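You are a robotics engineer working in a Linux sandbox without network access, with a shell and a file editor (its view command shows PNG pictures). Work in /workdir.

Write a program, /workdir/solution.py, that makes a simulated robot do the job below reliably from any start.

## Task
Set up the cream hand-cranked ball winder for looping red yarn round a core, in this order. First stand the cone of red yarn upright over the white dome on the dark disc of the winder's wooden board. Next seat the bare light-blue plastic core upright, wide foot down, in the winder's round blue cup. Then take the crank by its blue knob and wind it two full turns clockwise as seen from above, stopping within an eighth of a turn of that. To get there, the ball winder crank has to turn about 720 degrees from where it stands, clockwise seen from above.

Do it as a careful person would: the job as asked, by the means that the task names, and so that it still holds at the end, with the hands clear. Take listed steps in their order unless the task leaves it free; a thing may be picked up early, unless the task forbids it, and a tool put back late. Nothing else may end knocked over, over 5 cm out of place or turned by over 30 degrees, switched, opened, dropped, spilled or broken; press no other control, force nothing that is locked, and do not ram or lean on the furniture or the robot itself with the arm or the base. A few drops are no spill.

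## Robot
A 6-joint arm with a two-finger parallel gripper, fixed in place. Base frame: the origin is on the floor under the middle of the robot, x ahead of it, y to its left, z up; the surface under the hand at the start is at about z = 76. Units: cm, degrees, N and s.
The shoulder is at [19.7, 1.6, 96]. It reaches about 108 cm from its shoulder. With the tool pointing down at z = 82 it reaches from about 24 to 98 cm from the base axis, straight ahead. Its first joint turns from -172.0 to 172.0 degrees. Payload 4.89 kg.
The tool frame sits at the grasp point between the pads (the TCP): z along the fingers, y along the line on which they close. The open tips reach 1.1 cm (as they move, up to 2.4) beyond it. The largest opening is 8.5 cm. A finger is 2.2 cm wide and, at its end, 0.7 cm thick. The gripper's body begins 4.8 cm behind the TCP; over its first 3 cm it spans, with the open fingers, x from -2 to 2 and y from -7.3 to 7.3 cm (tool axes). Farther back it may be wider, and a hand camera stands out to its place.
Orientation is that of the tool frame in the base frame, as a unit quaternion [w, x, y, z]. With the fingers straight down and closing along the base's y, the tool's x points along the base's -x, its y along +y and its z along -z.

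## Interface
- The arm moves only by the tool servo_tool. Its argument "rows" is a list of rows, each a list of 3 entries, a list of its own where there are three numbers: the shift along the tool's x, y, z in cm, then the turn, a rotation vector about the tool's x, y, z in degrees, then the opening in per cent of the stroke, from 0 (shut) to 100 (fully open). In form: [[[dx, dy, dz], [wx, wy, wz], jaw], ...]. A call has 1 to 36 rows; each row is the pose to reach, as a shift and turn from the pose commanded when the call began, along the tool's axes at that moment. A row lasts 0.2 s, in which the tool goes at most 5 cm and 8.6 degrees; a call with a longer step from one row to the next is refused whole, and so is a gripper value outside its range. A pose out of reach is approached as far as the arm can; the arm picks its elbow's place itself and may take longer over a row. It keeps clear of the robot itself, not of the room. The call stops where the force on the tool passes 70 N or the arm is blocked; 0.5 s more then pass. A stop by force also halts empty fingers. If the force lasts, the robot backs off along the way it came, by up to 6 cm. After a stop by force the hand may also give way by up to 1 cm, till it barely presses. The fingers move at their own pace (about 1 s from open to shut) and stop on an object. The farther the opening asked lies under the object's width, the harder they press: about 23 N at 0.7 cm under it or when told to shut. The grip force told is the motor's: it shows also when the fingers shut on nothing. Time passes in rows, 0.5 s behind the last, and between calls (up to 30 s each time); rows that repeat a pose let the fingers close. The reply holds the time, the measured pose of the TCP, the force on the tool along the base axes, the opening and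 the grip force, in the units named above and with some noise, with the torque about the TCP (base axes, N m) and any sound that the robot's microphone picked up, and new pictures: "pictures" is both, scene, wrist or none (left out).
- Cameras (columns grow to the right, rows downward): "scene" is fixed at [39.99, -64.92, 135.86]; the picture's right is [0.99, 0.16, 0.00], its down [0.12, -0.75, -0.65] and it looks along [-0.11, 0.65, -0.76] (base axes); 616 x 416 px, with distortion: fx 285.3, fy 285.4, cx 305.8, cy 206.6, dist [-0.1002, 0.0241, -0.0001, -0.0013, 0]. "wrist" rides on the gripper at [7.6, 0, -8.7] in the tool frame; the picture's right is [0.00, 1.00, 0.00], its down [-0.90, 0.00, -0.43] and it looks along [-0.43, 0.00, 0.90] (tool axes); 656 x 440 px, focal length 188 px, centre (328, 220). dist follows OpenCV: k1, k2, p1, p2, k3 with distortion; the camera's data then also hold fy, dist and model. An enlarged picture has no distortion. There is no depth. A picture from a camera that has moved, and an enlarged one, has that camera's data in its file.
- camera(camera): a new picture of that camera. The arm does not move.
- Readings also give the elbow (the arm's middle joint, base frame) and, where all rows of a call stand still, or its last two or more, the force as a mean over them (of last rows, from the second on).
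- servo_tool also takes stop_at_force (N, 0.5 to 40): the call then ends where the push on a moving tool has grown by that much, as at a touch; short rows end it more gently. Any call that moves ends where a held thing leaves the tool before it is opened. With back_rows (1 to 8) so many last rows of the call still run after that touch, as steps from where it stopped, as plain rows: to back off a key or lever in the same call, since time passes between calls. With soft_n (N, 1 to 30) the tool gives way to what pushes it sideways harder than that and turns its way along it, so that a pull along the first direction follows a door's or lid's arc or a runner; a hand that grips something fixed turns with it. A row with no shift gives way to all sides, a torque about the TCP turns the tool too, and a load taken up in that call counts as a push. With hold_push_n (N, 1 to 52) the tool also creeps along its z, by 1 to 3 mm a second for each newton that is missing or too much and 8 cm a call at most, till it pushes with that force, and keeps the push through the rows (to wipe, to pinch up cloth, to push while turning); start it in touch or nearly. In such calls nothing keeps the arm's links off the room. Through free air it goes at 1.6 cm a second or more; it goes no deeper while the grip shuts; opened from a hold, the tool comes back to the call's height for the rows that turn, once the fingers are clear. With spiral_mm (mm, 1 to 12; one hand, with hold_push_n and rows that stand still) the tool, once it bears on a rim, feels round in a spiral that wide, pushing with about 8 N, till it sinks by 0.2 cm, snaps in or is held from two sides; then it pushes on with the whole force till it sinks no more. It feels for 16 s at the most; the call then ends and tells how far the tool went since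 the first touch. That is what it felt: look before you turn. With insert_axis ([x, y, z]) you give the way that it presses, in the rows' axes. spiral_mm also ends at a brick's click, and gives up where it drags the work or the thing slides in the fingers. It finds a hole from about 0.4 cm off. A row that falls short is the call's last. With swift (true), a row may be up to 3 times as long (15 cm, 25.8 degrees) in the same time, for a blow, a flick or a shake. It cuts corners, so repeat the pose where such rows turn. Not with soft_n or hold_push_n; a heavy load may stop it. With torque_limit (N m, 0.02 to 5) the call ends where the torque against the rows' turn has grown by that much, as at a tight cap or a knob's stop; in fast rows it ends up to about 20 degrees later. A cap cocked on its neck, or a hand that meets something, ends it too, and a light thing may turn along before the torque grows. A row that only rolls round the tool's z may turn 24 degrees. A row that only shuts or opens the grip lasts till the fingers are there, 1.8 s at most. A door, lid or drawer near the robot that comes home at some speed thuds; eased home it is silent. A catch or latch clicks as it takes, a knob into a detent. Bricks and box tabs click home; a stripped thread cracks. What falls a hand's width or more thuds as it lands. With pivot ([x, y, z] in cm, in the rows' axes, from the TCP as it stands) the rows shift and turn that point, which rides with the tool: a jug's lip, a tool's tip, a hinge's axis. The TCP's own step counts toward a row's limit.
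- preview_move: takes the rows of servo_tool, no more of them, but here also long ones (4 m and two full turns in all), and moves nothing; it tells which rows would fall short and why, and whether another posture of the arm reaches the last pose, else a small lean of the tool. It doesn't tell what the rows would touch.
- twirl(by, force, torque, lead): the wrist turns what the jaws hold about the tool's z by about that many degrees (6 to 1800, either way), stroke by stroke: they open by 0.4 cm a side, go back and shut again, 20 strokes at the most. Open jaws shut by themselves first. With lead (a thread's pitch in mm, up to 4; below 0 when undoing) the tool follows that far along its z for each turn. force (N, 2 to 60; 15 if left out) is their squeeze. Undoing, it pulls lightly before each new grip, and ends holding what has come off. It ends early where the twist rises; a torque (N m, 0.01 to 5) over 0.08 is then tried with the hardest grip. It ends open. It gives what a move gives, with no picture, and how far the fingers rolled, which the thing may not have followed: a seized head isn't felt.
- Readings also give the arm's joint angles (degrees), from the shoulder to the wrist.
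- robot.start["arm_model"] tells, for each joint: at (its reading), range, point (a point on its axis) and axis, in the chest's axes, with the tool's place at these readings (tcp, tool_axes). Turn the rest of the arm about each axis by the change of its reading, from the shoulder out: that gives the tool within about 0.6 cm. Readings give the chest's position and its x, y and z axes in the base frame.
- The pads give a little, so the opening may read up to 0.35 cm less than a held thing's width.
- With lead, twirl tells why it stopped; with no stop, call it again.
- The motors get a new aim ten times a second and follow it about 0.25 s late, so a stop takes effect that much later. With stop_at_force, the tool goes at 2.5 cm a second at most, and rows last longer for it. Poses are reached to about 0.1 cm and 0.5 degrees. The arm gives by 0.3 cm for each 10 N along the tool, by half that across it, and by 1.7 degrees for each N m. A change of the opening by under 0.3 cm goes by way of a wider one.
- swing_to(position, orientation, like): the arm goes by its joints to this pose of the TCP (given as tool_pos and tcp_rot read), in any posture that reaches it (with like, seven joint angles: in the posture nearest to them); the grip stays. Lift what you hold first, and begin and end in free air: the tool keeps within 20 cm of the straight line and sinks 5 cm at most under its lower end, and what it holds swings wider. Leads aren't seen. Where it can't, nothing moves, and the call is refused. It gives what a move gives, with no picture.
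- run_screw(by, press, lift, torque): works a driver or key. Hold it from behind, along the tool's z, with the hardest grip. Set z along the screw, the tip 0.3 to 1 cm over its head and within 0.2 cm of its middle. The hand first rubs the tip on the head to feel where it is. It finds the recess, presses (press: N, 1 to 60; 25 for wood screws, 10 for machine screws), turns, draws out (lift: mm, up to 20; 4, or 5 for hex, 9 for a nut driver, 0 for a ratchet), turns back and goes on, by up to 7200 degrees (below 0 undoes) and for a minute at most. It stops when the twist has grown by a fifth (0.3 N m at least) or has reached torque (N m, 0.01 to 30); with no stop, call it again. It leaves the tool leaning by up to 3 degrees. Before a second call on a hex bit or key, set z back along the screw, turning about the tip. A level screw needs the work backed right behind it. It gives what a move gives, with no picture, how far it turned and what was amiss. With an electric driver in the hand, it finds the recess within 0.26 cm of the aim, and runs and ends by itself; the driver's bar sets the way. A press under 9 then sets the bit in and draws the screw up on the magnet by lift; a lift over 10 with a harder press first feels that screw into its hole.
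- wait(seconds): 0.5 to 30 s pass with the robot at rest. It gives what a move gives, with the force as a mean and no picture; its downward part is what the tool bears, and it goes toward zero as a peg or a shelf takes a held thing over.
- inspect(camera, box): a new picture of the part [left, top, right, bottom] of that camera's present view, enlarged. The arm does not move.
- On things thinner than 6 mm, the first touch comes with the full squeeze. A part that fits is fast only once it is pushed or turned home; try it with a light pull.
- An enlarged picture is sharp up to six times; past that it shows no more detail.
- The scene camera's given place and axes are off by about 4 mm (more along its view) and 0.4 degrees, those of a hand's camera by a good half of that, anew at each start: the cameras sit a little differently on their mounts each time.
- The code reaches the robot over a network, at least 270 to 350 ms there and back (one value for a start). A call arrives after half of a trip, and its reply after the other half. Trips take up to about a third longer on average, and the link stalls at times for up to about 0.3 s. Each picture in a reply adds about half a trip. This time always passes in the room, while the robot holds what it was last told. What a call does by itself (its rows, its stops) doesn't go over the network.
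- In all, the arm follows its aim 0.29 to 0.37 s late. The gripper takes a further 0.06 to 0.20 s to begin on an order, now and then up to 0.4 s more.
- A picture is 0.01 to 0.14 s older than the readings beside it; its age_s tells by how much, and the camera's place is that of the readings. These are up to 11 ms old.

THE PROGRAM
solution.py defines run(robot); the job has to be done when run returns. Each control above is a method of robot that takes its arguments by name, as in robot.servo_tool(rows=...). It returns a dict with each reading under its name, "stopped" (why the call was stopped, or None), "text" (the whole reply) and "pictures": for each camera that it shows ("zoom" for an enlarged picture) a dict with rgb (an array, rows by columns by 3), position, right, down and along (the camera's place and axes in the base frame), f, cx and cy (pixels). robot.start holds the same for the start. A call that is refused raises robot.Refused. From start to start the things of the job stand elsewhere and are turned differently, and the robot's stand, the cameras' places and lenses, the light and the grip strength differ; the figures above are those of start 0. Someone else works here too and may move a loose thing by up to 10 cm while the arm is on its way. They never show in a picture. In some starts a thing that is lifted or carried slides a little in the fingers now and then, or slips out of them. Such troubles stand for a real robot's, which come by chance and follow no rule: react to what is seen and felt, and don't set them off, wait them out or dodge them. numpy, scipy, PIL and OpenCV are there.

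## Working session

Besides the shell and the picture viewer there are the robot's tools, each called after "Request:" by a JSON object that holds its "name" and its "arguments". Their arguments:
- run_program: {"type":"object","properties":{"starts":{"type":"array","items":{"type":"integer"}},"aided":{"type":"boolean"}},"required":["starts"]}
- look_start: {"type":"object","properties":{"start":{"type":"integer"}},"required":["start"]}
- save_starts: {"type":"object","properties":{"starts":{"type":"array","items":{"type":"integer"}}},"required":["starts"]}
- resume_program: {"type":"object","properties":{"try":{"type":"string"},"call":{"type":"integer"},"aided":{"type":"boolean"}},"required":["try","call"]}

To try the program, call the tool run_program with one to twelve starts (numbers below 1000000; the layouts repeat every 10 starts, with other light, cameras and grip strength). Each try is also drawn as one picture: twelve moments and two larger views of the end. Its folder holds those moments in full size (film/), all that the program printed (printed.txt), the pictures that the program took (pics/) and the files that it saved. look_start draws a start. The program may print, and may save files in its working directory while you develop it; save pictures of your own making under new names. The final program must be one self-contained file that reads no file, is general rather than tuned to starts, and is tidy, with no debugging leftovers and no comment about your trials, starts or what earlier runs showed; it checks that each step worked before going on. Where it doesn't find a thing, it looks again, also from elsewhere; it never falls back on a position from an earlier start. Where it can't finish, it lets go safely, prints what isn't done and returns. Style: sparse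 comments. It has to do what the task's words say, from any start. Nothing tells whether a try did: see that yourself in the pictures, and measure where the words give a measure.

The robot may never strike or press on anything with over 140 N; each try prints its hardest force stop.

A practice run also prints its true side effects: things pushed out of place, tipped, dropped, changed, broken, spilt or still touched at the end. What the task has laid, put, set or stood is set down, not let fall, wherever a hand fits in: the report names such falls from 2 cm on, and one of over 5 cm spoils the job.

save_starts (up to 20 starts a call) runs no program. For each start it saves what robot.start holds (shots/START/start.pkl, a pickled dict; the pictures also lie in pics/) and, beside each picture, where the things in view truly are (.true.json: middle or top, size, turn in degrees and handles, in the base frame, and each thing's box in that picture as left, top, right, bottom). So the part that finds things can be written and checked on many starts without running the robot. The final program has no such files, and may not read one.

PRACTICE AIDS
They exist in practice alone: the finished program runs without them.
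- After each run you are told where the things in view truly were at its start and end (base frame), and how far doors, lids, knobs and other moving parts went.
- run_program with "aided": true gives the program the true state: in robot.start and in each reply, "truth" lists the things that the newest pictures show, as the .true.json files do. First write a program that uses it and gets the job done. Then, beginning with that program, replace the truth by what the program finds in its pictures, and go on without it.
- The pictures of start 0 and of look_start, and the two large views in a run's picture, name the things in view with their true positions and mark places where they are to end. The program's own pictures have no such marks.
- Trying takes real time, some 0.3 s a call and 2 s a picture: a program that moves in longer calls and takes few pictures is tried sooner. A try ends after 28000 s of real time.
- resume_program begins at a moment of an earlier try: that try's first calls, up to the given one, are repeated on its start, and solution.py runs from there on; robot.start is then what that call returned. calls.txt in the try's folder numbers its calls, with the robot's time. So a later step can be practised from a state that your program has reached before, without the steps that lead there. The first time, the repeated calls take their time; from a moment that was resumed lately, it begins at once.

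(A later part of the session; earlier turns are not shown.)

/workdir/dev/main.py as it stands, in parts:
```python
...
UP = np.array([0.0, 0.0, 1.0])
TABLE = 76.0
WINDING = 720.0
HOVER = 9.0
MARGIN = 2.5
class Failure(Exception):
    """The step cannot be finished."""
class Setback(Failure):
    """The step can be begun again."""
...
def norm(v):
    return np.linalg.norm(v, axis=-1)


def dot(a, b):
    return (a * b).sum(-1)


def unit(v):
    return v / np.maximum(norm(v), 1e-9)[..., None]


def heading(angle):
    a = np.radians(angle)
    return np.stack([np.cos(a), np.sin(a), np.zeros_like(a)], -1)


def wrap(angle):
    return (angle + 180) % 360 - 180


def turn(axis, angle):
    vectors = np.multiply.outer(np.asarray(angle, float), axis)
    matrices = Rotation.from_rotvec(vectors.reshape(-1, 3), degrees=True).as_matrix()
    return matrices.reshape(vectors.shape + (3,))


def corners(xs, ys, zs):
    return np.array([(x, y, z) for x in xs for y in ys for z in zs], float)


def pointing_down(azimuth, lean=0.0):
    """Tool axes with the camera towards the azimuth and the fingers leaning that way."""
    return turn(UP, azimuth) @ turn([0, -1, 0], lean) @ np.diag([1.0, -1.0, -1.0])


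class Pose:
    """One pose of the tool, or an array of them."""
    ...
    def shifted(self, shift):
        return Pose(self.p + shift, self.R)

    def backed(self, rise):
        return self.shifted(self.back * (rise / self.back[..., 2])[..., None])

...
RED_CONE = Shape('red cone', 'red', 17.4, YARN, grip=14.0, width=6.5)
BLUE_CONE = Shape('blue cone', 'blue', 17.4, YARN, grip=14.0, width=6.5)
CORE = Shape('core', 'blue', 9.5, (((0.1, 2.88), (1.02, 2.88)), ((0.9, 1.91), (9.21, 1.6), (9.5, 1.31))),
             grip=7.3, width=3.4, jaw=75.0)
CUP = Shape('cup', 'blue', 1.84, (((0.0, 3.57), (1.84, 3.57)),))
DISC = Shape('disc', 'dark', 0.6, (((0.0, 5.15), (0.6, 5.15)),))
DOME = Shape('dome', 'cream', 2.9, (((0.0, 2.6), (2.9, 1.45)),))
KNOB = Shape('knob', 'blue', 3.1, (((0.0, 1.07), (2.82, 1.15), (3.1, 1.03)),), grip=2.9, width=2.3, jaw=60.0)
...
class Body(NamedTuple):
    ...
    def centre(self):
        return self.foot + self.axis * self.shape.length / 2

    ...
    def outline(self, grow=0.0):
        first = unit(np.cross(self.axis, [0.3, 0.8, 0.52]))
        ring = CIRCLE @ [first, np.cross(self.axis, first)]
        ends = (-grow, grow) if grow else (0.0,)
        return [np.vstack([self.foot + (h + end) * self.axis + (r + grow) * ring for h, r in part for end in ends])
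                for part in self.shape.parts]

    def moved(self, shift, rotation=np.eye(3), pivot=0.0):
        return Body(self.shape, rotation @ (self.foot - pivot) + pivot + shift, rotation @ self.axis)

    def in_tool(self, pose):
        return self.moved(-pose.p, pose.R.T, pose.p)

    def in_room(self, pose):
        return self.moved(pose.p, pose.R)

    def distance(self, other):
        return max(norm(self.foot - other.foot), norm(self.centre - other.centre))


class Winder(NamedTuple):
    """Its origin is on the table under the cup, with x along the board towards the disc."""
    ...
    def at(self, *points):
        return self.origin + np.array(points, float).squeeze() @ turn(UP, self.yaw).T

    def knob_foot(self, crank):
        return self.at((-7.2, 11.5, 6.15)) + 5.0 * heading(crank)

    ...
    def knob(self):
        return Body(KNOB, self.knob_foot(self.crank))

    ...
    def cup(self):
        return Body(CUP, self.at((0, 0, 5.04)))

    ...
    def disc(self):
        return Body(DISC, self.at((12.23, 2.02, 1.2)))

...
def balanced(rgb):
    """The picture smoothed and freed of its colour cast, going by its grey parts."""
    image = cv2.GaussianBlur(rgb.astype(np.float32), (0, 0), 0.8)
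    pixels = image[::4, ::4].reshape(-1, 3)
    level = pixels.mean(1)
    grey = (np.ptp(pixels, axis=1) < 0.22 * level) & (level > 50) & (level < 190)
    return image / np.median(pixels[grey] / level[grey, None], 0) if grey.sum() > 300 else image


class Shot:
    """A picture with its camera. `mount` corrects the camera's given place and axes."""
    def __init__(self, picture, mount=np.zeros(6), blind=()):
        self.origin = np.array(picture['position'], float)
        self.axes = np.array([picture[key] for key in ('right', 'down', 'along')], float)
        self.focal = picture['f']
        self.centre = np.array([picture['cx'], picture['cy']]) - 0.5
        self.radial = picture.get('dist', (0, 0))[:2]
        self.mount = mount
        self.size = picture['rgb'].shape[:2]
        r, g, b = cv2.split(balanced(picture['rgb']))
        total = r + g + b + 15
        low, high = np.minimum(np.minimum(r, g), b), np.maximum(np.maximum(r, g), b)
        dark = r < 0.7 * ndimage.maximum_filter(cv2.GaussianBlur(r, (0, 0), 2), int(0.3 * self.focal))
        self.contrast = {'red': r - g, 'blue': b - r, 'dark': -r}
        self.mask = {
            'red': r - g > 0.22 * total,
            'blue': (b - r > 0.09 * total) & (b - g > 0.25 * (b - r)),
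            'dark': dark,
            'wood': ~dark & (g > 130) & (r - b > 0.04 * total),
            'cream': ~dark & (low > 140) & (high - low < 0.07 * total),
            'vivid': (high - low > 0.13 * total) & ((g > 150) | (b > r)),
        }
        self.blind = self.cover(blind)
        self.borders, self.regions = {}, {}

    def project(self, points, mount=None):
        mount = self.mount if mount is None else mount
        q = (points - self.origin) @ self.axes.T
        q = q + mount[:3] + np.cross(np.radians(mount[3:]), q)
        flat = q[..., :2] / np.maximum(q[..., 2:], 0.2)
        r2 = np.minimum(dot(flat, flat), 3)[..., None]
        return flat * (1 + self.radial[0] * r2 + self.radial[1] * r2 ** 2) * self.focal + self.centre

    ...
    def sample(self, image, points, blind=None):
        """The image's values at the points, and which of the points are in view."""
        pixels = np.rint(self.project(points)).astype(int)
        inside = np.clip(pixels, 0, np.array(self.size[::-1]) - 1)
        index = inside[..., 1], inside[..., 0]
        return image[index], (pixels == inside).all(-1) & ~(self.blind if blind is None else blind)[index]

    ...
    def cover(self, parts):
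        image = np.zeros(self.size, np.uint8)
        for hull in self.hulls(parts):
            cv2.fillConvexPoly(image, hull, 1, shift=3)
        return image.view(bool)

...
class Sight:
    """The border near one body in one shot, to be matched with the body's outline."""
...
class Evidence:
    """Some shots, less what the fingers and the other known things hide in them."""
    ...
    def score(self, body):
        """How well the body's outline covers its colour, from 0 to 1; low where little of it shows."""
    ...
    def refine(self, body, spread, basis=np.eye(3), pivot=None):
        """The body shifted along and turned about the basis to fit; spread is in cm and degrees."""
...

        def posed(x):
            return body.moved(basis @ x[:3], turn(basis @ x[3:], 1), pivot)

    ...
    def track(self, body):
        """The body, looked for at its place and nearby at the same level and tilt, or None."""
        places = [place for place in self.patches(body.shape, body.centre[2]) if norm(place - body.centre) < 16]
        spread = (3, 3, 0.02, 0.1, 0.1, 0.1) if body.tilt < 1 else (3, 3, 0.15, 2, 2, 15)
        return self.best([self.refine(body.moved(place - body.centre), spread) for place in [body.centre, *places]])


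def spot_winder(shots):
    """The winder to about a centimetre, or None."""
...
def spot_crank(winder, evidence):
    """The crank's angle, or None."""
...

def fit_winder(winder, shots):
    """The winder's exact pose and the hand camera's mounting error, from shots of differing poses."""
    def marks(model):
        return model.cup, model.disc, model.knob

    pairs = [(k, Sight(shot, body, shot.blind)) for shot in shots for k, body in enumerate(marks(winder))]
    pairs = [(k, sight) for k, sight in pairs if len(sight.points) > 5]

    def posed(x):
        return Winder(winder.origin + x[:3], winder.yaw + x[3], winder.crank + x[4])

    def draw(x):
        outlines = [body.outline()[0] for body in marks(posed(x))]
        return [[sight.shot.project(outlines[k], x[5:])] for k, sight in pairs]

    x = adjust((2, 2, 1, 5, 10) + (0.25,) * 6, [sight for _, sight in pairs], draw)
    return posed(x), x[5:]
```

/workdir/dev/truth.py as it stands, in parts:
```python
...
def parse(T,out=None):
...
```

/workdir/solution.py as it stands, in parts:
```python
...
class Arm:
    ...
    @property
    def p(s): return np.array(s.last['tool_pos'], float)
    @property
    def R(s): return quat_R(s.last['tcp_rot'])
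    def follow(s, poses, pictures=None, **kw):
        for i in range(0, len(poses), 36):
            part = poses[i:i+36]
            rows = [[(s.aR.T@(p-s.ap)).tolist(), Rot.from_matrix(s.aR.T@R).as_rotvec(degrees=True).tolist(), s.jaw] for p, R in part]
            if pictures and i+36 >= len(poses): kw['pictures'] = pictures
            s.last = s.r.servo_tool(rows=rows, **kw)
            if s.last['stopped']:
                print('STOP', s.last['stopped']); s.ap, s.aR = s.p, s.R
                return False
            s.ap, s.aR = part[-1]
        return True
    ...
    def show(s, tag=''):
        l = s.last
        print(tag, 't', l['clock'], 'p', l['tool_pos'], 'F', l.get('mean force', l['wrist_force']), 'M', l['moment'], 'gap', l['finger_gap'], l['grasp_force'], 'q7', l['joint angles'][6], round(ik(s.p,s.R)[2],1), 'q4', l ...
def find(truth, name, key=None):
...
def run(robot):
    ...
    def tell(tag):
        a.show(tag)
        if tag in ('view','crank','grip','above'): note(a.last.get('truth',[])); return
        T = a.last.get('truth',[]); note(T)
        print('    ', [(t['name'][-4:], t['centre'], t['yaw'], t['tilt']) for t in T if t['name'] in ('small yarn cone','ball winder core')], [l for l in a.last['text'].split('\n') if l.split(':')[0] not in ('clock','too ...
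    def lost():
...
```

View /tmp/a.png

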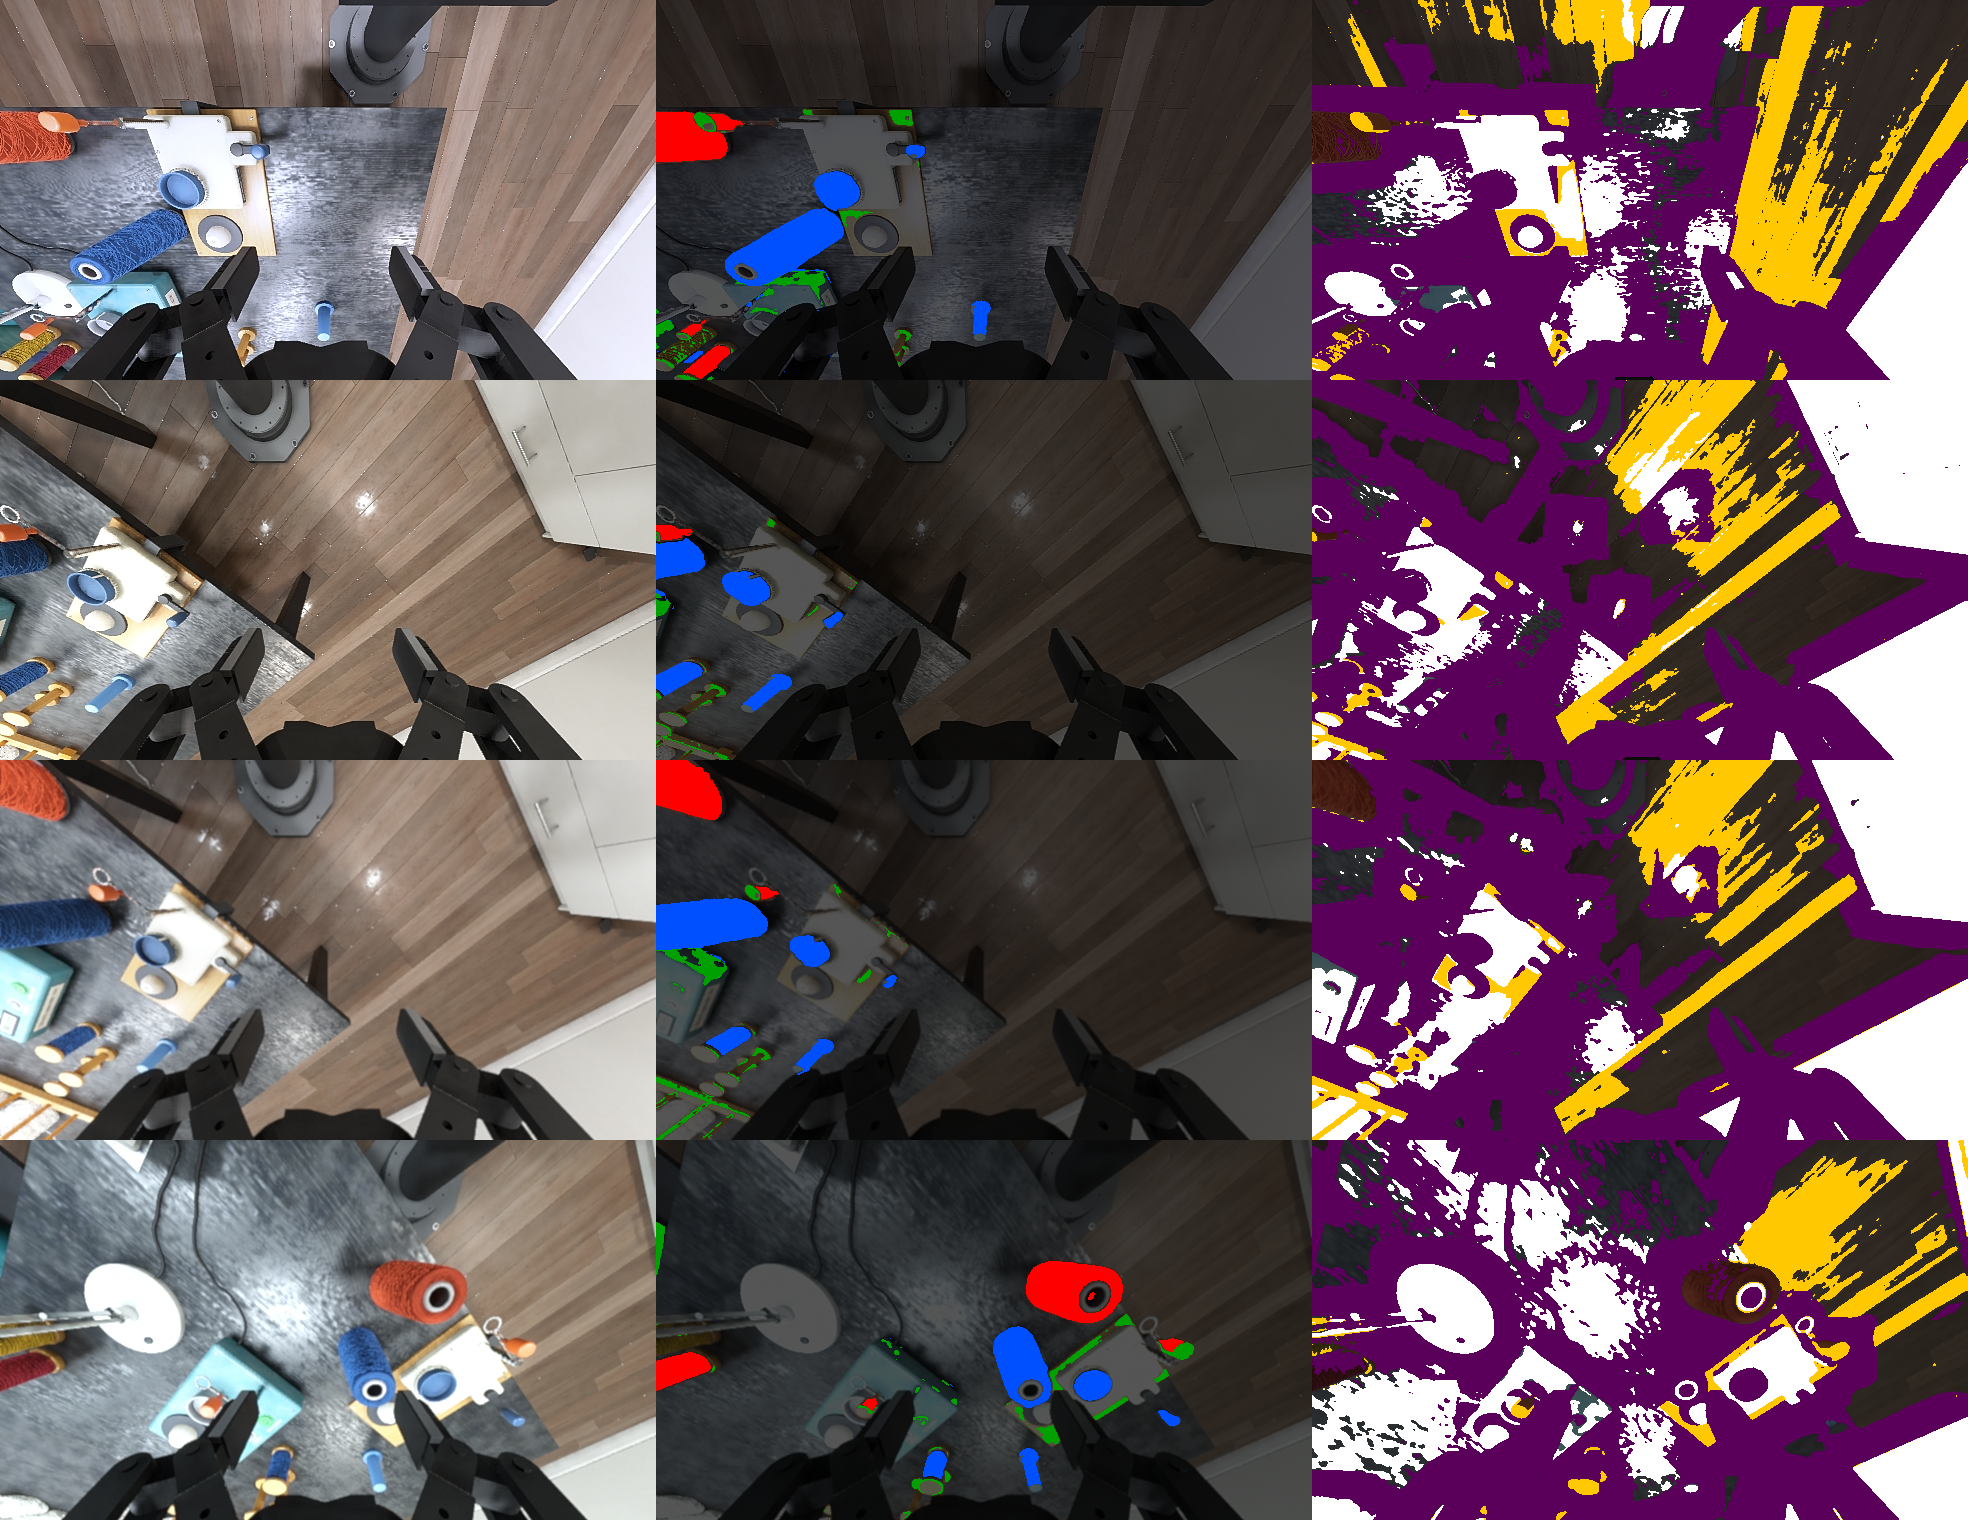

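```bash
cd /workdir; python - <<'E'
s=open('dev/main.py').read()
s=s.replace("'vivid': (high - low > 0.13 * total) & ((g > 150) | (b > r)),","'vivid': (b - r > 0.055 * total) | (r - b > 0.08 * total) & (g > 165),")
s=s.replace("< 0.22 * level","< 0.2 * level")
open('dev/main.py','w').write(s)
E
cat >> dev/main.py <<'E'


# ---------------------------------------------------------------- moving

def finger_boxes(gap):
    """What the gripper fills of the hand camera's view, in the tool frame."""
    y = gap / 2
    boxes = (corners((-1.4, 1.4), (y - 0.25, y + 1.7), (-2.5, 2.5 - 0.013 * gap ** 2)),
             corners((-2.1, 2.1), (y + 0.3, y + 3.5), (-7, -2.2)),
             corners((-2.4, 2.4), (0, 5.5), (-9, -5.4)))
    return [box * (1, side, 1) for box in boxes for side in (1, -1)]


def hand_balls(gap):
    """Rows of (x, y, z, radius) in the tool frame."""
    y = gap / 2
    finger = np.array([(0, y + 0.4, 1.0, 1.1), (0, y + 1.1, -1.5, 1.5), (0, min(y + 2, 5.3), -5.5, 2.1)])
    rest = [(0, 0, -10, 4.2), (0, 0, -16, 4.5), (8.3, 0, -9.7, 2.2), (-4.5, 0, -9.5, 2.0)]
    return np.vstack([finger, finger * (1, -1, 1, 1), rest])


def load_balls(held):
    points = np.vstack([part[::6] for part in held.outline()] + [held.foot])
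    return np.c_[points, np.zeros(len(points))]


class Linkage:
    """The arm's build: which poses it reaches, and where its links are then."""
    UPPER_ARM, FOREARM, SIDE_OFFSET, WRIST, TOOL = 42.5, 39.2, 13.4, 10.0, 24.2
    ROLL_LIMIT = 167.0

    def __init__(self, start):
        self.shoulder = np.array(start['chest position']) + start['arm_model']['point'][0]

    def axes(self, p, z):
        """The direction of the elbow's axis and of the middle wrist joint's."""
        out = p - self.TOOL * z - self.shoulder
        offset = np.arcsin(np.minimum(self.SIDE_OFFSET / norm(out[..., :2]), 1))
        side = heading(np.degrees(np.arctan2(out[..., 1], out[..., 0]) - offset) + 90)
        return side, unit(np.cross(z, side))

    def roll(self, pose):
        middle = self.axes(pose.p, pose.z)[1]
        return np.degrees(np.arctan2(dot(pose.R[..., 1], middle), -dot(pose.R[..., 0], middle)))

    def blend(self, start, end, p, share):
        """Poses at p that are turned by a share of the way from start to end, never past the wrist's stop."""
        z = unit(start.z + share[..., None] * (end.z - start.z))
        roll = np.radians(self.roll(start) + share * (self.roll(end) - self.roll(start)))[..., None]
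        middle = self.axes(p, z)[1]
        x = np.sin(roll) * np.cross(middle, z) - np.cos(roll) * middle
        return Pose(p, np.stack([x, np.cross(z, x), z], -1))

    def line(self, start, end, count):
        share = np.arange(1, count + 1) / count
        start, end = (Pose(pose.p[..., None, :], pose.R[..., None, :, :]) for pose in (start, end))
        return self.blend(start, end, start.p + share[:, None] * (end.p - start.p), share)

    def links(self, pose):
        """Whether the poses are within reach, and the centres and radii of balls along the links."""
        side, middle = self.axes(pose.p, pose.z)
        last = pose.p - self.TOOL * pose.z
        second = last - self.WRIST * middle
        first = second - self.SIDE_OFFSET * side
        span = norm(first - self.shoulder)[..., None]
        along = (first - self.shoulder) / span
        part = (self.UPPER_ARM ** 2 - self.FOREARM ** 2 + span ** 2) / (2 * span)
        bend = np.sqrt(np.maximum(self.UPPER_ARM ** 2 - part ** 2, 0))
        elbow = self.shoulder + part * along + bend * np.cross(along, side)
        centres = [last, second, (first + second) / 2, elbow + self.SIDE_OFFSET * side]
        centres += [first + share * (elbow - first) for share in np.linspace(0, 1, 6)]
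        reached = ((abs(span[..., 0] - 53) < 27.7) & (dot(along[..., :2], side[..., 1::-1] * (1, -1)) > 0.3)
                   & (abs(dot(pose.z, side)) < 0.85) & (abs(self.roll(pose)) < self.ROLL_LIMIT))
        return reached, np.stack(centres, -2), np.full(len(centres), 6.0)


class Space:
    """The distance to the nearest obstacle, from known solids and from colourful clutter seen in the views."""
    SIZE, HEIGHT = 140, 32

    def __init__(self, linkage, centre, solids=(), views=()):
        self.linkage, self.corner = linkage, centre - (self.SIZE / 2, self.SIZE / 2, 0)
        heights = self.clutter(solids, views)
        for solid in solids:
            stamp = np.zeros(heights.shape, np.uint8)
            hull = cv2.convexHull(np.rint((solid - self.corner)[:, 1::-1] * 8).astype(np.int32))
            cv2.fillConvexPoly(stamp, hull, 1, shift=3)
            heights = np.maximum(heights, stamp * (solid[:, 2].max() - centre[2] + 0.5))
        self.distance = ndimage.distance_transform_edt(np.arange(self.HEIGHT) > heights[..., None])

    def clutter(self, solids, views):
        cells = self.corner + np.moveaxis(np.mgrid[:self.SIZE, :self.SIZE, 2:15:3], 0, -1)
        colourful, plain = np.zeros((2,) + cells.shape[:-1], int)
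        for shot in views:
            known = cv2.dilate((shot.cover(solids) | shot.blind).view(np.uint8), np.ones((9, 9))).view(bool)
            vivid = ndimage.binary_dilation(ndimage.binary_opening(shot.mask['vivid']), iterations=3)
            value, seen = shot.sample(vivid, cells, known)
            colourful += seen & value
            plain += seen & ~value
        return 3.5 * np.cumprod((colourful >= 2) & (plain == 0), -1).sum(-1)

    def room(self, points):
        return ndimage.map_coordinates(self.distance, np.moveaxis(points - self.corner, -1, 0), order=1, mode='nearest')

    def crowding(self, pose, balls, margin=MARGIN):
        """How far arm and hand come within the margin of anything; infinite where out of reach."""
        reached, centres, radii = self.linkage.links(pose)
        room = self.room(np.concatenate([centres, pose.place(balls[:, :3])], -2)) - np.append(radii, balls[:, 3])
        return np.where(reached, (np.maximum(margin - room, 0) ** 2 + 20 * np.maximum(-room, 0) ** 2).sum(-1), np.inf)

    def route(self, start, end, balls, cruise=0.0):
        """Key poses of a short, clear way that is no higher than it has to be."""
        lowest = max(start.p[2], end.p[2])
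        levels = lowest + np.arange(0, 24, 2.0)[:, None, None]
        share = np.linspace(0.1, 0.9, 5)[:, None]
        first, last = start.backed(levels - start.p[2]), end.backed(levels - end.p[2])
        aside = np.arange(-20, 21, 4.0)[:, None] * unit(np.cross(UP, end.p - start.p))
        via = self.linkage.blend(start, end, first.p + share[..., None] * (last.p - first.p) + aside, share)
        keys = [Pose(np.broadcast_to(key.p, via.p.shape), key.R) for key in (start, first, via, last, end)]
        cost = 3 * abs(levels - max(lowest, cruise)) + 0.05 * norm(aside)
        for a, b in zip(keys, keys[1:]):
            length = norm(b.p - a.p)
            cost = cost + length + (length + 1) * self.crowding(self.linkage.line(a, b, 8), balls).mean(-1)
        best = np.unravel_index(cost.argmin(), cost.shape)
        if not np.isfinite(cost[best]):
            raise Setback('there is no way within reach')
        return [key[best] for key in keys[1:]]


class Arm:
    def __init__(self, robot):
        self.robot, self.reading = robot, robot.start
        self.linkage = Linkage(robot.start)
        self.aim = self.pose
        self.jaw = 100.0
        self.mount = np.zeros(6)
        self.camera = (robot.start['pictures']['wrist']['position'] - self.pose.p) @ self.pose.R
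        self.held = None

    @property
    def pose(self):
        rotation = Rotation.from_quat(np.roll(self.reading['tcp_rot'], -1))
        return Pose(np.array(self.reading['tool_pos']), rotation.as_matrix())

    @property
    def gap(self):
        return self.reading['finger_gap']

    def rows(self, start, poses):
        turns = Rotation.from_matrix(start.R.T @ poses.R).as_rotvec(degrees=True)
        return [[a.tolist(), b.tolist(), self.jaw] for a, b in zip((poses.p - start.p) @ start.R, turns)]

    def send(self, rows, **options):
        """True if the rows ran to their end, False after a touch that was asked for."""
        self.reading = self.robot.servo_tool(rows=rows, **options)
        stopped = self.reading['stopped'] or ('out of reach' if 'out of reach' in self.reading['text'] else None)
        if stopped:
            self.aim = self.pose
        if self.held and ('left the tool' in (stopped or '') or self.gap < 0.6 * self.held.shape.width):
            name, self.held = self.held.shape.name, None
            raise Setback(f'the {name} slipped out')
        if stopped and 'as was asked' not in stopped:
            raise Setback(stopped)
        return not stopped

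    def follow(self, poses, **options):
        for first in range(0, len(poses.p), 36):
            part = poses[first:first + 36]
            rows, self.aim = self.rows(self.aim, part), part[-1]
            if not self.send(rows, **options):
                return False
        return True

    def glide(self, *keys, step=2.5, **options):
        legs = []
        for a, b in zip((self.aim,) + keys, keys):
            probe = self.linkage.line(a, b, 20).R
            swing = 20 * np.degrees(Rotation.from_matrix(np.swapaxes(probe[:-1], 1, 2) @ probe[1:]).magnitude().max())
            legs.append(self.linkage.line(a, b, 1 + int(max(norm(b.p - a.p) / step, swing / 7.0))))
        return self.follow(Pose(np.vstack([leg.p for leg in legs]), np.vstack([leg.R for leg in legs])), **options)

    def settle(self):
        """Takes out what the tool is off its aim."""
        for _ in range(2):
            shift, twist, jaw = self.rows(self.pose, self.aim[None])[0]
            if norm(shift) < 0.08 and norm(twist) < 0.7:
                break
            if norm(shift) > 3 or norm(twist) > 8:
                self.aim = self.pose
                raise Setback('the arm is off its aim')
            self.send([[shift, twist if norm(twist) > 0.7 else [0, 0, 0], jaw]] * 2)

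    def set_jaw(self, jaw):
        if jaw > 0:
            self.held = None
        if jaw != self.jaw:
            self.jaw = jaw
            self.send([[[0, 0, 0], [0, 0, 0], jaw]] * 2)

    def shot(self, picture):
        return Shot(picture, self.mount, [self.pose.place(box) for box in finger_boxes(self.gap)])

    def look(self):
        self.send([[[0, 0, 0], [0, 0, 0], self.jaw]], pictures='wrist')
        return self.shot(self.reading['pictures']['wrist'])

    def close_up(self, wide, parts):
        """The parts enlarged, or the wide shot where they are at its edge."""
        pixels = wide.project(np.vstack(parts))
        low, high = np.maximum(pixels.min(0) - 10, 0), np.minimum(pixels.max(0) + 10, wide.size[::-1])
        if (high - low).min() < 25:
            return wide
        return self.shot(self.robot.inspect(camera='wrist', box=[*low.tolist(), *high.tolist()])['pictures']['zoom'])


# ---------------------------------------------------------------- the job

def holds(body):
    """Tool poses that close across the body, by pitch and by the turn about its axis."""
    side = unit(np.cross(body.axis, UP)) if body.tilt > 1e-3 else np.array([0.0, 1.0, 0.0])
    base = np.column_stack([np.cross(body.axis, side), side, -body.axis])
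    pitches = np.array([0] + [sign * pitch for pitch in (8, 16, 24, 34, 45, 56, 68, 80) for sign in (1, -1)])
    R = base @ turn(UP, np.arange(0, 360, 15)) @ turn([0, 1, 0], pitches)[:, None]
    pose = Pose(body.foot + body.shape.grip * body.axis, R)
    tips = pose.p[..., 2] + 2.3 * R[..., 2, 2] - 1.1 * abs(R[..., 2, 0])
    floor = np.vstack(body.outline())[:, 2].min() + 0.4
    return pose.shifted(np.maximum(floor - tips, 0)[..., None] * UP)


def settings(held, seat):
    """Tool poses that stand the held body upright on the seat."""
    level = np.cross(held.axis, [0.0, 0.0, -1.0])
    tilt = np.degrees(np.arctan2(norm(level), -held.axis[2]))
    R = pointing_down(np.arange(0, 360, 15)) @ turn(unit(level), tilt)
    return Pose(seat - R @ held.foot, R)


class Job:
    def __init__(self, robot):
        self.robot, self.arm = robot, Arm(robot)
        self.winder = None
        self.bodies = {}
        self.views = []
        self.fresh = []
        self.first_crank = None

    # ------------------------------------------------------------ looking

    def others(self, shape):
        bodies = self.winder.cup, self.winder.knob, *self.bodies.values()
        return [body for body in bodies if body.shape != shape]

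    def space(self, without=None):
        solids = self.winder.solids() + [part for body in self.others(without) for part in body.outline()]
        return Space(self.arm.linkage, self.winder.origin, solids, self.views[-5:])

    def look(self):
        shot = self.arm.look()
        self.views.append(shot)
        self.fresh.append(shot)
        return shot

    def travel(self, end, space):
        arm = self.arm
        arm.glide(*space.route(arm.aim, end, hand_balls(arm.gap), self.winder.origin[2] + 22))

    def look_at(self, target, distance=32.0):
        """Looks at the target from a side that the fresh shots have not seen."""
        arm, space = self.arm, self.space()
        R = pointing_down(np.arange(0, 360, 20), np.array([[-24], [0], [24]])).reshape(-1, 3, 3)
        sight = R @ unit(np.array([-0.1, 0.0, 1.0]))
        poses = Pose(target - distance * sight - R @ arm.camera, R)
        novelty = np.min([norm(sight - unit(target - shot.origin)) + 0.4 * norm(R[..., 1] - shot.axes[0])
                          for shot in self.fresh] or [np.zeros(len(R))], 0)
        blocked = space.room(target - sight[:, None] * np.arange(9, 25)[:, None]).min(1) < 3
        stray = np.maximum(norm((poses.p - 24 * poses.z - self.winder.origin)[:, :2]) - 25, 0)
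        cost = (space.crowding(poses, hand_balls(8.5), 5.0) - 40 * novelty + 15 * blocked + stray
                + 0.1 * norm(poses.p - arm.aim.p) + 0.02 * abs(arm.linkage.roll(poses) - arm.linkage.roll(arm.aim)))
        if np.isfinite(cost.min()):
            self.travel(poses[cost.argmin()], space)
        return self.look()

    def search_winder(self):
        arm, pictures = self.arm, self.robot.start['pictures']
        self.views.append(arm.shot(pictures['wrist']))
        winder = spot_winder([Shot(pictures['scene']), self.views[0]]) or spot_winder([Shot(pictures['scene'])])
        if winder:
            yield winder
        arm.glide(arm.aim.backed(max(TABLE + 50 - arm.aim.p[2], 0)))
        for azimuth in (-30, 0, 30, 60, -60):
            place = arm.linkage.shoulder * (1, 1, 0) + 50 * heading(azimuth) + (TABLE + 50) * UP
            shots = []
            for side in (90, 270):
                arm.glide(Pose(place, pointing_down(azimuth + side)))
                shots.append(arm.look())
            winder = spot_winder(shots)
            if winder:
                yield winder

    def survey(self):
        """Finds the winder, measures it and sets the hand camera right by it."""
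        for self.winder in self.search_winder():
            self.fresh, close = [], []
            for count in range(1, 7):
                wide = self.look_at(self.winder.at((2, 5, 5)))
                sweep = [Body(DISC, self.winder.at((-7.2, 11.5, h))).outline(1.0)[0] for h in (6, 9)]
                close.append(self.arm.close_up(wide, sweep + self.winder.cup.outline() + self.winder.disc.outline()))
                if count >= 3 and self.measure_winder(close):
                    return
        raise Failure('the winder was not found')

    def measure_winder(self, close):
        rough = spot_winder(self.fresh)
        if rough is None:
            return False
        winder, mount = fit_winder(rough, close, (CUP, DISC))
        crank = spot_crank(winder, Evidence(close))
        if crank is None:
            return False
        winder, mount = fit_winder(winder._replace(crank=crank), close, (CUP, DISC, KNOB))
        self.arm.mount[:] = mount
        if min(Evidence(close).score(body) for body in (winder.cup, winder.knob)) < 0.6:
            self.arm.mount[:] = 0
            return False
        self.winder, self.first_crank = winder, winder.crank
        return True

    def locate(self, shape, guesses=()):
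        """Places the thing from the fresh shots."""
        body = None
        if len(self.fresh) > 1:
            body = Evidence(self.fresh[-3:], self.others(shape)).locate(shape, self.winder.origin[2], guesses)
        if body:
            self.bodies[shape] = body
        return body

    def find(self, shape, guess=None):
        """Looks for the thing where it was last, then all round the winder."""
        guesses = [guess] if guess else []
        self.bodies.pop(shape, None)
        targets = [guess.centre] * 3 if guess else []
        targets += [self.winder.at(radius * heading(angle) + (6, 0, 4))
                    for radius in (22, 36) for angle in (0, 50, -50, -100, 100)]
        for target in targets:
            if self.locate(shape, guesses):
                return self.bodies[shape]
            self.look_at(target)
        raise Failure(f'the {shape.name} was not found')

    def recheck(self, body):
        """The body's place in a new shot, or None."""
        self.fresh = []
        shot = self.look()
        for other in list(self.bodies.values()):
            evidence = Evidence([shot], self.others(other.shape))
            if other.shape != body.shape and evidence.score(other) < 0.6:
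                self.bodies[other.shape] = evidence.track(other) or other
        seen = Evidence([shot], self.others(body.shape)).track(body)
        self.bodies[body.shape] = seen or body
        return seen

    # ------------------------------------------------------------ picking and placing

    def effort(self, poses, space, gap):
        """What speaks against working in these poses: obstacles, a leaning hand and a long roll of the wrist."""
        balls, linkage = hand_balls(gap), self.arm.linkage
        lean = np.degrees(np.arccos(np.clip(-poses.z[..., 2], -1, 1)))
        return (space.crowding(poses, balls) + 0.5 * space.crowding(poses.backed(HOVER), balls)
                + 0.05 * lean + (lean / 25) ** 2 + 100 * poses.R[..., 2, 1] ** 2
                + abs(linkage.roll(poses) - linkage.roll(self.arm.aim)) / 200)

    def choose_hold(self, body, seat):
        space, gap = self.space(without=body.shape), 0.085 * body.shape.jaw
        poses = holds(body)
        cost = self.effort(poses, space, gap) + np.where(poses.z[..., 2] > -0.5, np.inf, 0)
        cost += self.effort(holds(Body(body.shape, seat)), space, gap).min(1, keepdims=True)
        if cost.min() > 400:
            raise Failure(f'the {body.shape.name} is out of reach')
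        return poses[np.unravel_index(cost.argmin(), cost.shape)]

    def pick(self, body, seat):
        arm, shape = self.arm, body.shape
        arm.set_jaw(shape.jaw)
        for _ in range(8):
            hold = self.choose_hold(body, seat)
            self.travel(hold.backed(HOVER), self.space())
            planned, body = body, self.recheck(body)
            if body is None:
                raise Setback(f'the {shape.name} is not where it was')
            if body.distance(planned) > 0.6:
                continue
            hold = hold.shifted(body.centre - planned.centre)
            arm.glide(hold.backed(HOVER))
            arm.settle()
            arrived = arm.glide(hold, step=0.5, stop_at_force=5)
            seen = self.recheck(body)
            if arrived and seen and seen.distance(body) < 0.7:
                break
            arm.glide(hold.backed(HOVER), step=1)
            body = seen or body
        else:
            raise Setback(f'the {shape.name} does not stay in place')
        arm.set_jaw(0.0)
        if abs(arm.gap - shape.width) > 0.6:
            raise Setback(f'the {shape.name} is not gripped properly')
        held = self.bodies.pop(shape).in_tool(arm.pose)
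        arm.held = held.moved(np.array([0, -(held.foot + shape.grip * held.axis)[1], 0]))

    def check_load(self):
        """Measures how the held thing sits between the fingers."""
        arm = self.arm
        wide = arm.look()
        expected, pose = arm.held.in_room(arm.pose), arm.pose
        evidence = Evidence([arm.close_up(wide, expected.outline(1.5))], self.others(expected.shape))
        hanging = np.degrees(np.arctan2(np.cross(expected.axis, UP) @ pose.R[:, 1], expected.axis[2]))
        trials = [expected.moved(0, turn(pose.R[:, 1], angle), pose.p)
                  for angle in np.linspace(0, hanging, 1 + int(abs(hanging) / 12))]
        seen = evidence.best([evidence.refine(body, (0.4, 0.05, 0.5, 0.3, 4, 0.1), pose.R, pose.p) for body in trials])
        if seen:
            arm.held = seen.in_tool(pose)

    def carry(self, end, space):
        arm = self.arm
        balls = np.vstack([hand_balls(arm.gap), load_balls(arm.held)])
        arm.glide(*space.route(arm.aim, end, balls), step=1.5)

    def choose_setting(self, seat, space):
        poses = settings(self.arm.held, seat)
        cost = self.effort(poses, space, 0.085 * self.arm.held.shape.jaw)
        if cost.min() > 400:
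            raise Setback('the seat is out of reach')
        return poses[cost.argmin()]

    def place(self, seat, clearance):
        """Sets the held thing down on the seat, which lies `clearance` under what surrounds it, and lets go."""
        arm, space = self.arm, self.space()
        above = (clearance + MARGIN) * UP
        arm.glide(arm.aim.backed(MARGIN), step=0.8)
        self.check_load()
        for _ in range(4):
            # The grip is checked once more beside the seat, where the thing stands out from its background.
            beside = self.choose_setting(seat, space).shifted(above + 9 * heading(np.arange(0, 360, 20)))
            balls = np.vstack([hand_balls(arm.gap), load_balls(arm.held)])
            self.carry(beside[np.argmin(space.crowding(beside, balls) + 0.2 * norm(beside.p - arm.aim.p))], space)
            self.check_load()
            setting = self.choose_setting(seat, space)
            self.carry(setting.shifted(above), space)
            arm.glide(setting.shifted((clearance + 0.7) * UP), step=0.6)
            arm.settle()
            miss = (seat - arm.held.in_room(arm.pose).foot) * (1, 1, 0)
            arm.glide(arm.aim.shifted(miss))
            touched = not arm.glide(setting.shifted(miss - 1.2 * UP), step=0.3, stop_at_force=4)
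            if touched and arm.held.in_room(arm.pose).foot[2] < seat[2] + 0.8:
                return self.release()
            arm.glide(setting.shifted(above), step=0.8)
        raise Failure(f'the {arm.held.shape.name} does not go into its seat')

    def release(self):
        arm = self.arm
        body = self.bodies[arm.held.shape] = arm.held.in_room(arm.pose)
        arm.set_jaw(body.shape.jaw)
        arm.glide(arm.aim.backed(HOVER), step=1)

    def is_seated(self, body, seat):
        return body.tilt < 6 and norm((body.foot - seat)[:2]) < 1.2 and abs(body.foot[2] - seat[2]) < 0.9

    def stand(self, shape, seat, clearance):
        """Fetches the thing and stands it on the seat, beginning again after a slip or a miss."""
        guess, set_down = self.bodies.get(shape), False
        for _ in range(8):
            try:
                guess = self.find(shape, guess)
                if set_down and self.is_seated(guess, seat):
                    self.bodies[shape] = Body(shape, seat)
                    return
                set_down = False
                self.pick(guess, seat)
                self.place(seat, clearance)
                guess, set_down = Body(shape, seat), True
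            except Setback as setback:
                print(f'Trying again: {setback}.')
                self.let_go()
                guess = Body(shape, np.append(self.arm.pose.p[:2], self.winder.origin[2]))
            self.fresh = []
        raise Failure(f'the {shape.name} could not be put in place')

    def let_go(self):
        """Sets down what the hand holds on a free spot of the table, and lifts the open hand clear."""
        arm = self.arm
        if arm.held:
            try:
                self.park()
            except Setback as setback:
                print(f'While putting down: {setback}.')
        arm.set_jaw(max(arm.jaw, 75.0, min(arm.gap / 0.085 + 25, 100.0)))
        arm.glide(arm.aim.backed(np.clip(self.winder.origin[2] + 24 - arm.aim.p[2], 1, 12)), step=1)
        self.robot.wait(seconds=2)

    def park(self):
        space = self.space()
        spots = self.winder.at(*corners(np.arange(0, 31, 5), np.arange(-30, 31, 5), (0,)))
        room = np.min([space.room(spots + shift + 2 * UP) for shift in 5 * heading(np.arange(0, 360, 30))], 0)
        spot = spots[np.argmin(norm(spots - self.arm.aim.p) + 200 * (room < 1.9))]
        setting = self.choose_setting(spot, space)
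        self.carry(setting.shifted(MARGIN * UP), space)
        self.arm.glide(setting.shifted(-2 * UP), step=0.3, stop_at_force=4)
        self.release()

    # ------------------------------------------------------------ cranking

    def read_crank(self):
        """Updates the crank's angle from a new shot."""
        self.fresh = []
        self.look()
        for _ in range(4):
            crank = spot_crank(self.winder, Evidence(self.fresh[-1:], self.others(KNOB)))
            if crank is not None:
                return crank
            self.look_at(self.winder.at((-7.2, 11.5, 8)), 26.0)
        raise Failure('the crank knob was not found')

    def choose_stroke(self, sweep, space):
        """Poses along the longest free arc; the hand turns with the crank, as the knob does not spin."""
        angles = self.winder.crank - np.linspace(0, sweep, 2 + int(abs(sweep) / 5))
        arcs = Pose(self.winder.knob_foot(angles) + KNOB.grip * UP, pointing_down(angles + [[180], [0]]))
        rolls = self.arm.linkage.roll(arcs)
        free = space.crowding(arcs, hand_balls(KNOB.width)[[1, 2, 4, 5, 6, 7, 8, 9]], 1.0) < 0.05
        lengths = np.cumprod(free & (abs(rolls - rolls[:, :1] - np.linspace(0, sweep, len(angles))) < 90), 1).sum(1)
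        if lengths.max() < 2:
            raise Failure('there is no room to turn the crank')
        return arcs[lengths.argmax(), :lengths.max()], angles[:lengths.max()]

    def stroke(self, sweep):
        arm, space = self.arm, self.space(without=KNOB)
        arc, angles = self.choose_stroke(sweep, space)
        self.travel(arc[0].backed(HOVER), space)
        arm.settle()
        if not arm.glide(arc[0], step=0.5, stop_at_force=6):
            raise Setback('the hand met something above the knob')
        arm.settle()
        arm.set_jaw(0.0)
        if abs(arm.gap - KNOB.width) > 0.6:
            raise Setback('the knob is not gripped properly')
        try:
            if not arm.follow(arc[1:], stop_at_force=25):
                raise Setback('the crank resists')
        finally:
            self.winder = self.winder._replace(crank=angles[np.argmin(norm(arc.R[..., 0] - arm.pose.R[:, 0]))])

    def wind(self):
        arm, setbacks = self.arm, 0
        arm.set_jaw(KNOB.jaw)
        for _ in range(12):
            self.winder = self.winder._replace(crank=self.winder.crank + wrap(self.read_crank() - self.winder.crank))
            left = WINDING - (self.first_crank - self.winder.crank)
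            if abs(left) < 15:
                return
            if setbacks > 3:
                break
            try:
                self.stroke(left)
            except Setback as setback:
                print(f'Trying again: {setback}.')
                setbacks += 1
            arm.set_jaw(KNOB.jaw)
            arm.glide(arm.aim.backed(HOVER), step=1.2)
        raise Failure(f'the crank has turned {self.first_crank - self.winder.crank:.0f} degrees')

    def confirm(self):
        """Takes the hand clear and checks that cone and core are still in place."""
        self.fresh = []
        for shape, seat in ((RED_CONE, self.winder.cone_seat), (CORE, self.winder.core_seat)):
            if not self.is_seated(self.find(shape, Body(shape, seat)), seat):
                raise Failure(f'the {shape.name} has left its seat')


def run(robot):
    job = Job(robot)
    steps = ['stand the red cone over the dome', 'seat the core in the cup', 'wind the crank two turns', 'final check']
    try:
        job.survey()
        for shape in (BLUE_CONE, RED_CONE, CORE):
            job.locate(shape)
        job.stand(RED_CONE, job.winder.cone_seat, DOME.length)
        steps.pop(0)
        job.stand(CORE, job.winder.core_seat, 1.5)
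        steps.pop(0)
        job.wind()
        steps.pop(0)
        job.confirm()
        print(f'Done: the crank has turned {job.first_crank - job.winder.crank:.0f} degrees.')
    except (Failure, robot.Refused) as failure:
        print(f'Stopped: {failure}. Not done: {"; ".join(steps)}.')
        try:
            if job.winder:
                job.let_go()
        except (Failure, robot.Refused) as trouble:
            print(f'The hand could not be taken clear: {trouble}.')
E
python - <<'E'
s=open('/workdir/dev/main.py').read()
a=s.index("def fit_winder("); b=s.index("    def posed(x):\n        return Winder(")
s=s[:a]+'''def fit_winder(winder, shots, shapes):
    """The winder's exact pose and the hand camera's mounting error, from shots of differing poses."""
    def marks(model):
        return [body for body in (model.cup, model.disc, model.knob) if body.shape in shapes]

    pairs = [(k, Sight(shot, body, shot.blind)) for shot in shots for k, body in enumerate(marks(winder))]
    pairs = [(k, sight) for k, sight in pairs if len(sight.points) > 5]

'''+s[b:]
open('/workdir/dev/main.py','w').write(s)
E
cat > dev/wrap.py <<'E'


# ================= dev wrapper (aided runs only) =================
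import time as _time, traceback as _tb, pickle as _pk
_LOG = open('log.txt', 'w'); _T = {}; _S = {'n': 0, 'shots': []}
def _log(*a):
    print(*a, file=_LOG, flush=True)
def _r(v, k=2): return np.round(v, k).tolist()
def _note(T):
    for t in T or []:
        if t['name']=='ball winder chuck' and 'top' in t: _T['cup']=np.array(t['top']); _T['yaw']=t['yaw']
        if t['name']=='ball winder cone seat': _T['seat']=np.array(t['top'])
        if t['name']=='ball winder crank': _T['knob']=np.array(t['handles'][0]); _T['now']=t['now']
        if t['name']=='ball winder core': _T['core']=(np.array(t['centre']), t['tilt'])
    cones=[t for t in T or [] if t['name']=='small yarn cone']
    for t in cones:
        if 'yaw' in _T:
            _T['red cone' if abs((t['yaw']-_T['yaw']+180)%360-180)>1 else 'blue cone']=(np.array(t['centre']), t['tilt'])
def _err(b):
    if b is None: return None
    t=_T.get(b.shape.name)
    return f'{b.shape.name} c={_r(b.centre,1)} tilt={b.tilt:.1f}' + (f' ERR={_r(b.centre-t[0])} truetilt={t[1]}' if t else '')
def _patch(cls, name, after):
    f = getattr(cls, name)
    def g(self, *a, **k):
        t0=_time.process_time(); r = f(self, *a, **k); after(self, r, _time.process_time()-t0, *a, **k); return r
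    setattr(cls, name, g)
class _Robot:
    def __init__(s, r): s.r=r; s.start=r.start; s.Refused=r.Refused; _note(r.start.get('truth'))
    def __getattr__(s, n):
        def f(**k):
            r=getattr(s.r,n)(**k); _S['n']+=1; _note(r.get('truth'))
            extra=[l for l in r['text'].split('\n') if 'heard' in l or 'reach' in l]
            if r.get('stopped') or extra: _log('   call',_S['n'],'t',r.get('clock'),r.get('stopped'),extra,r.get('tool_pos'),r.get('wrist_force'),'gap',r.get('finger_gap'))
            return r
        return f
def _shot(self, r, dt, picture):
    r.index=len(_S['shots']); r.raw=picture['rgb']; _S['shots'].append((_S['n'], {k:v for k,v in picture.items() if k!='rgb'}, self.pose.p, self.pose.R, self.gap, self.mount.copy(), dict(_T)))
_patch(Arm,'shot',_shot)
def _az(R): return f'az={np.degrees(np.arctan2(R[1,0],R[0,0])):.0f} lean={np.degrees(np.arccos(min(1,-R[2,2]))):.0f}'
_patch(Job,'look_at',lambda s,r,dt,t,*a:_log('look_at',_r(t,0),'from',_r(s.arm.pose.p,0),_az(s.arm.pose.R),'shot',r.index,'call',_S['n'],f'cpu {dt:.1f}'))
_patch(Job,'measure_winder',lambda s,r,dt,c:_log('winder',r,'cup',_r(s.winder.core_seat-_T['cup']),'seat',_r(s.winder.cone_seat-_T['seat']),'knob',_r(s.winder.knob.centre-_T['knob']),'mount',_r(s.arm.mount),'scores',_r([Evidence(c).score(b) for b in (s.winder.cup,s.winder.knob)]),f'cpu {dt:.1f}'))
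_patch(Job,'locate',lambda s,r,dt,sh,*a:len(s.fresh)>1 and _log('locate',sh.name,[x.index for x in s.fresh[-3:]],_err(r),_S.get('best'),f'cpu {dt:.1f}'))
def _best(s,r,dt,bodies,*a): _S['best']=_r(sorted([s.score(b) for b in bodies])[::-1][:4])
_patch(Evidence,'best',_best)
_patch(Job,'recheck',lambda s,r,dt,b:_log('recheck call',_S['n'],_err(r),_S.get('best'),f'cpu {dt:.1f}'))
_patch(Job,'choose_hold',lambda s,r,dt,*a:_log('hold',_r(r.p,1),_az(r.R),f'cpu {dt:.1f}'))
_patch(Job,'choose_setting',lambda s,r,dt,*a:_log('setting',_r(r.p,1),_az(r.R)))
_patch(Job,'pick',lambda s,r,dt,*a:_log('picked call',_S['n'],'gap',s.arm.gap,s.arm.reading['grasp_force'],'held',_r(s.arm.held.foot),_r(s.arm.held.axis,3)))
_patch(Job,'check_load',lambda s,r,dt:_log('load call',_S['n'],_r(s.arm.held.foot),_r(s.arm.held.axis,3),_err(s.arm.held.in_room(s.arm.pose)),_S.get('best'),'gap',s.arm.gap))
_patch(Space,'route',lambda s,r,dt,st,*a:_log('  route',_r(st.p,0),[_r(k.p,0) for k in r],f'cpu {dt:.1f}'))
_rel=Job.release
def _release(s):
    _log('release call',_S['n'],'foot',_r(s.arm.held.in_room(s.arm.pose).foot),'F',s.arm.reading['wrist_force'],'t',s.arm.reading['clock']); return _rel(s)
Job.release=_release
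_patch(Job,'read_crank',lambda s,r,dt:_log('crank call',_S['n'],round(r,1),'expected',round(float(s.winder.crank),1),'now',_T.get('now'),f'cpu {dt:.1f}'))
_patch(Job,'choose_stroke',lambda s,r,dt,*a:_log('stroke',_r(r[1][[0,-1]],0),_az(r[0].R[0]),'roll',_r(s.arm.linkage.roll(r[0])[[0,-1]],0)))
_print=print
def print(*a,**k):
    _print(*a,**k)
    if 'file' not in k: _print('PRINT',*a,file=_LOG,flush=True)
_run=run
def run(robot):
    try: _run(_Robot(robot))
    except Exception: _log(_tb.format_exc()); raise
    finally: _pk.dump(_S['shots'],open('shots.pkl','wb'))
E
cat dev/main.py dev/wrap.py > solution.py; python -c "import ast;ast.parse(open('solution.py').read())"; python -m pyflakes dev/main.py 2>&1 | head; wc -l dev/main.py
```

```text
python3.13: No module named pyflakes
1061 dev/main.py
```

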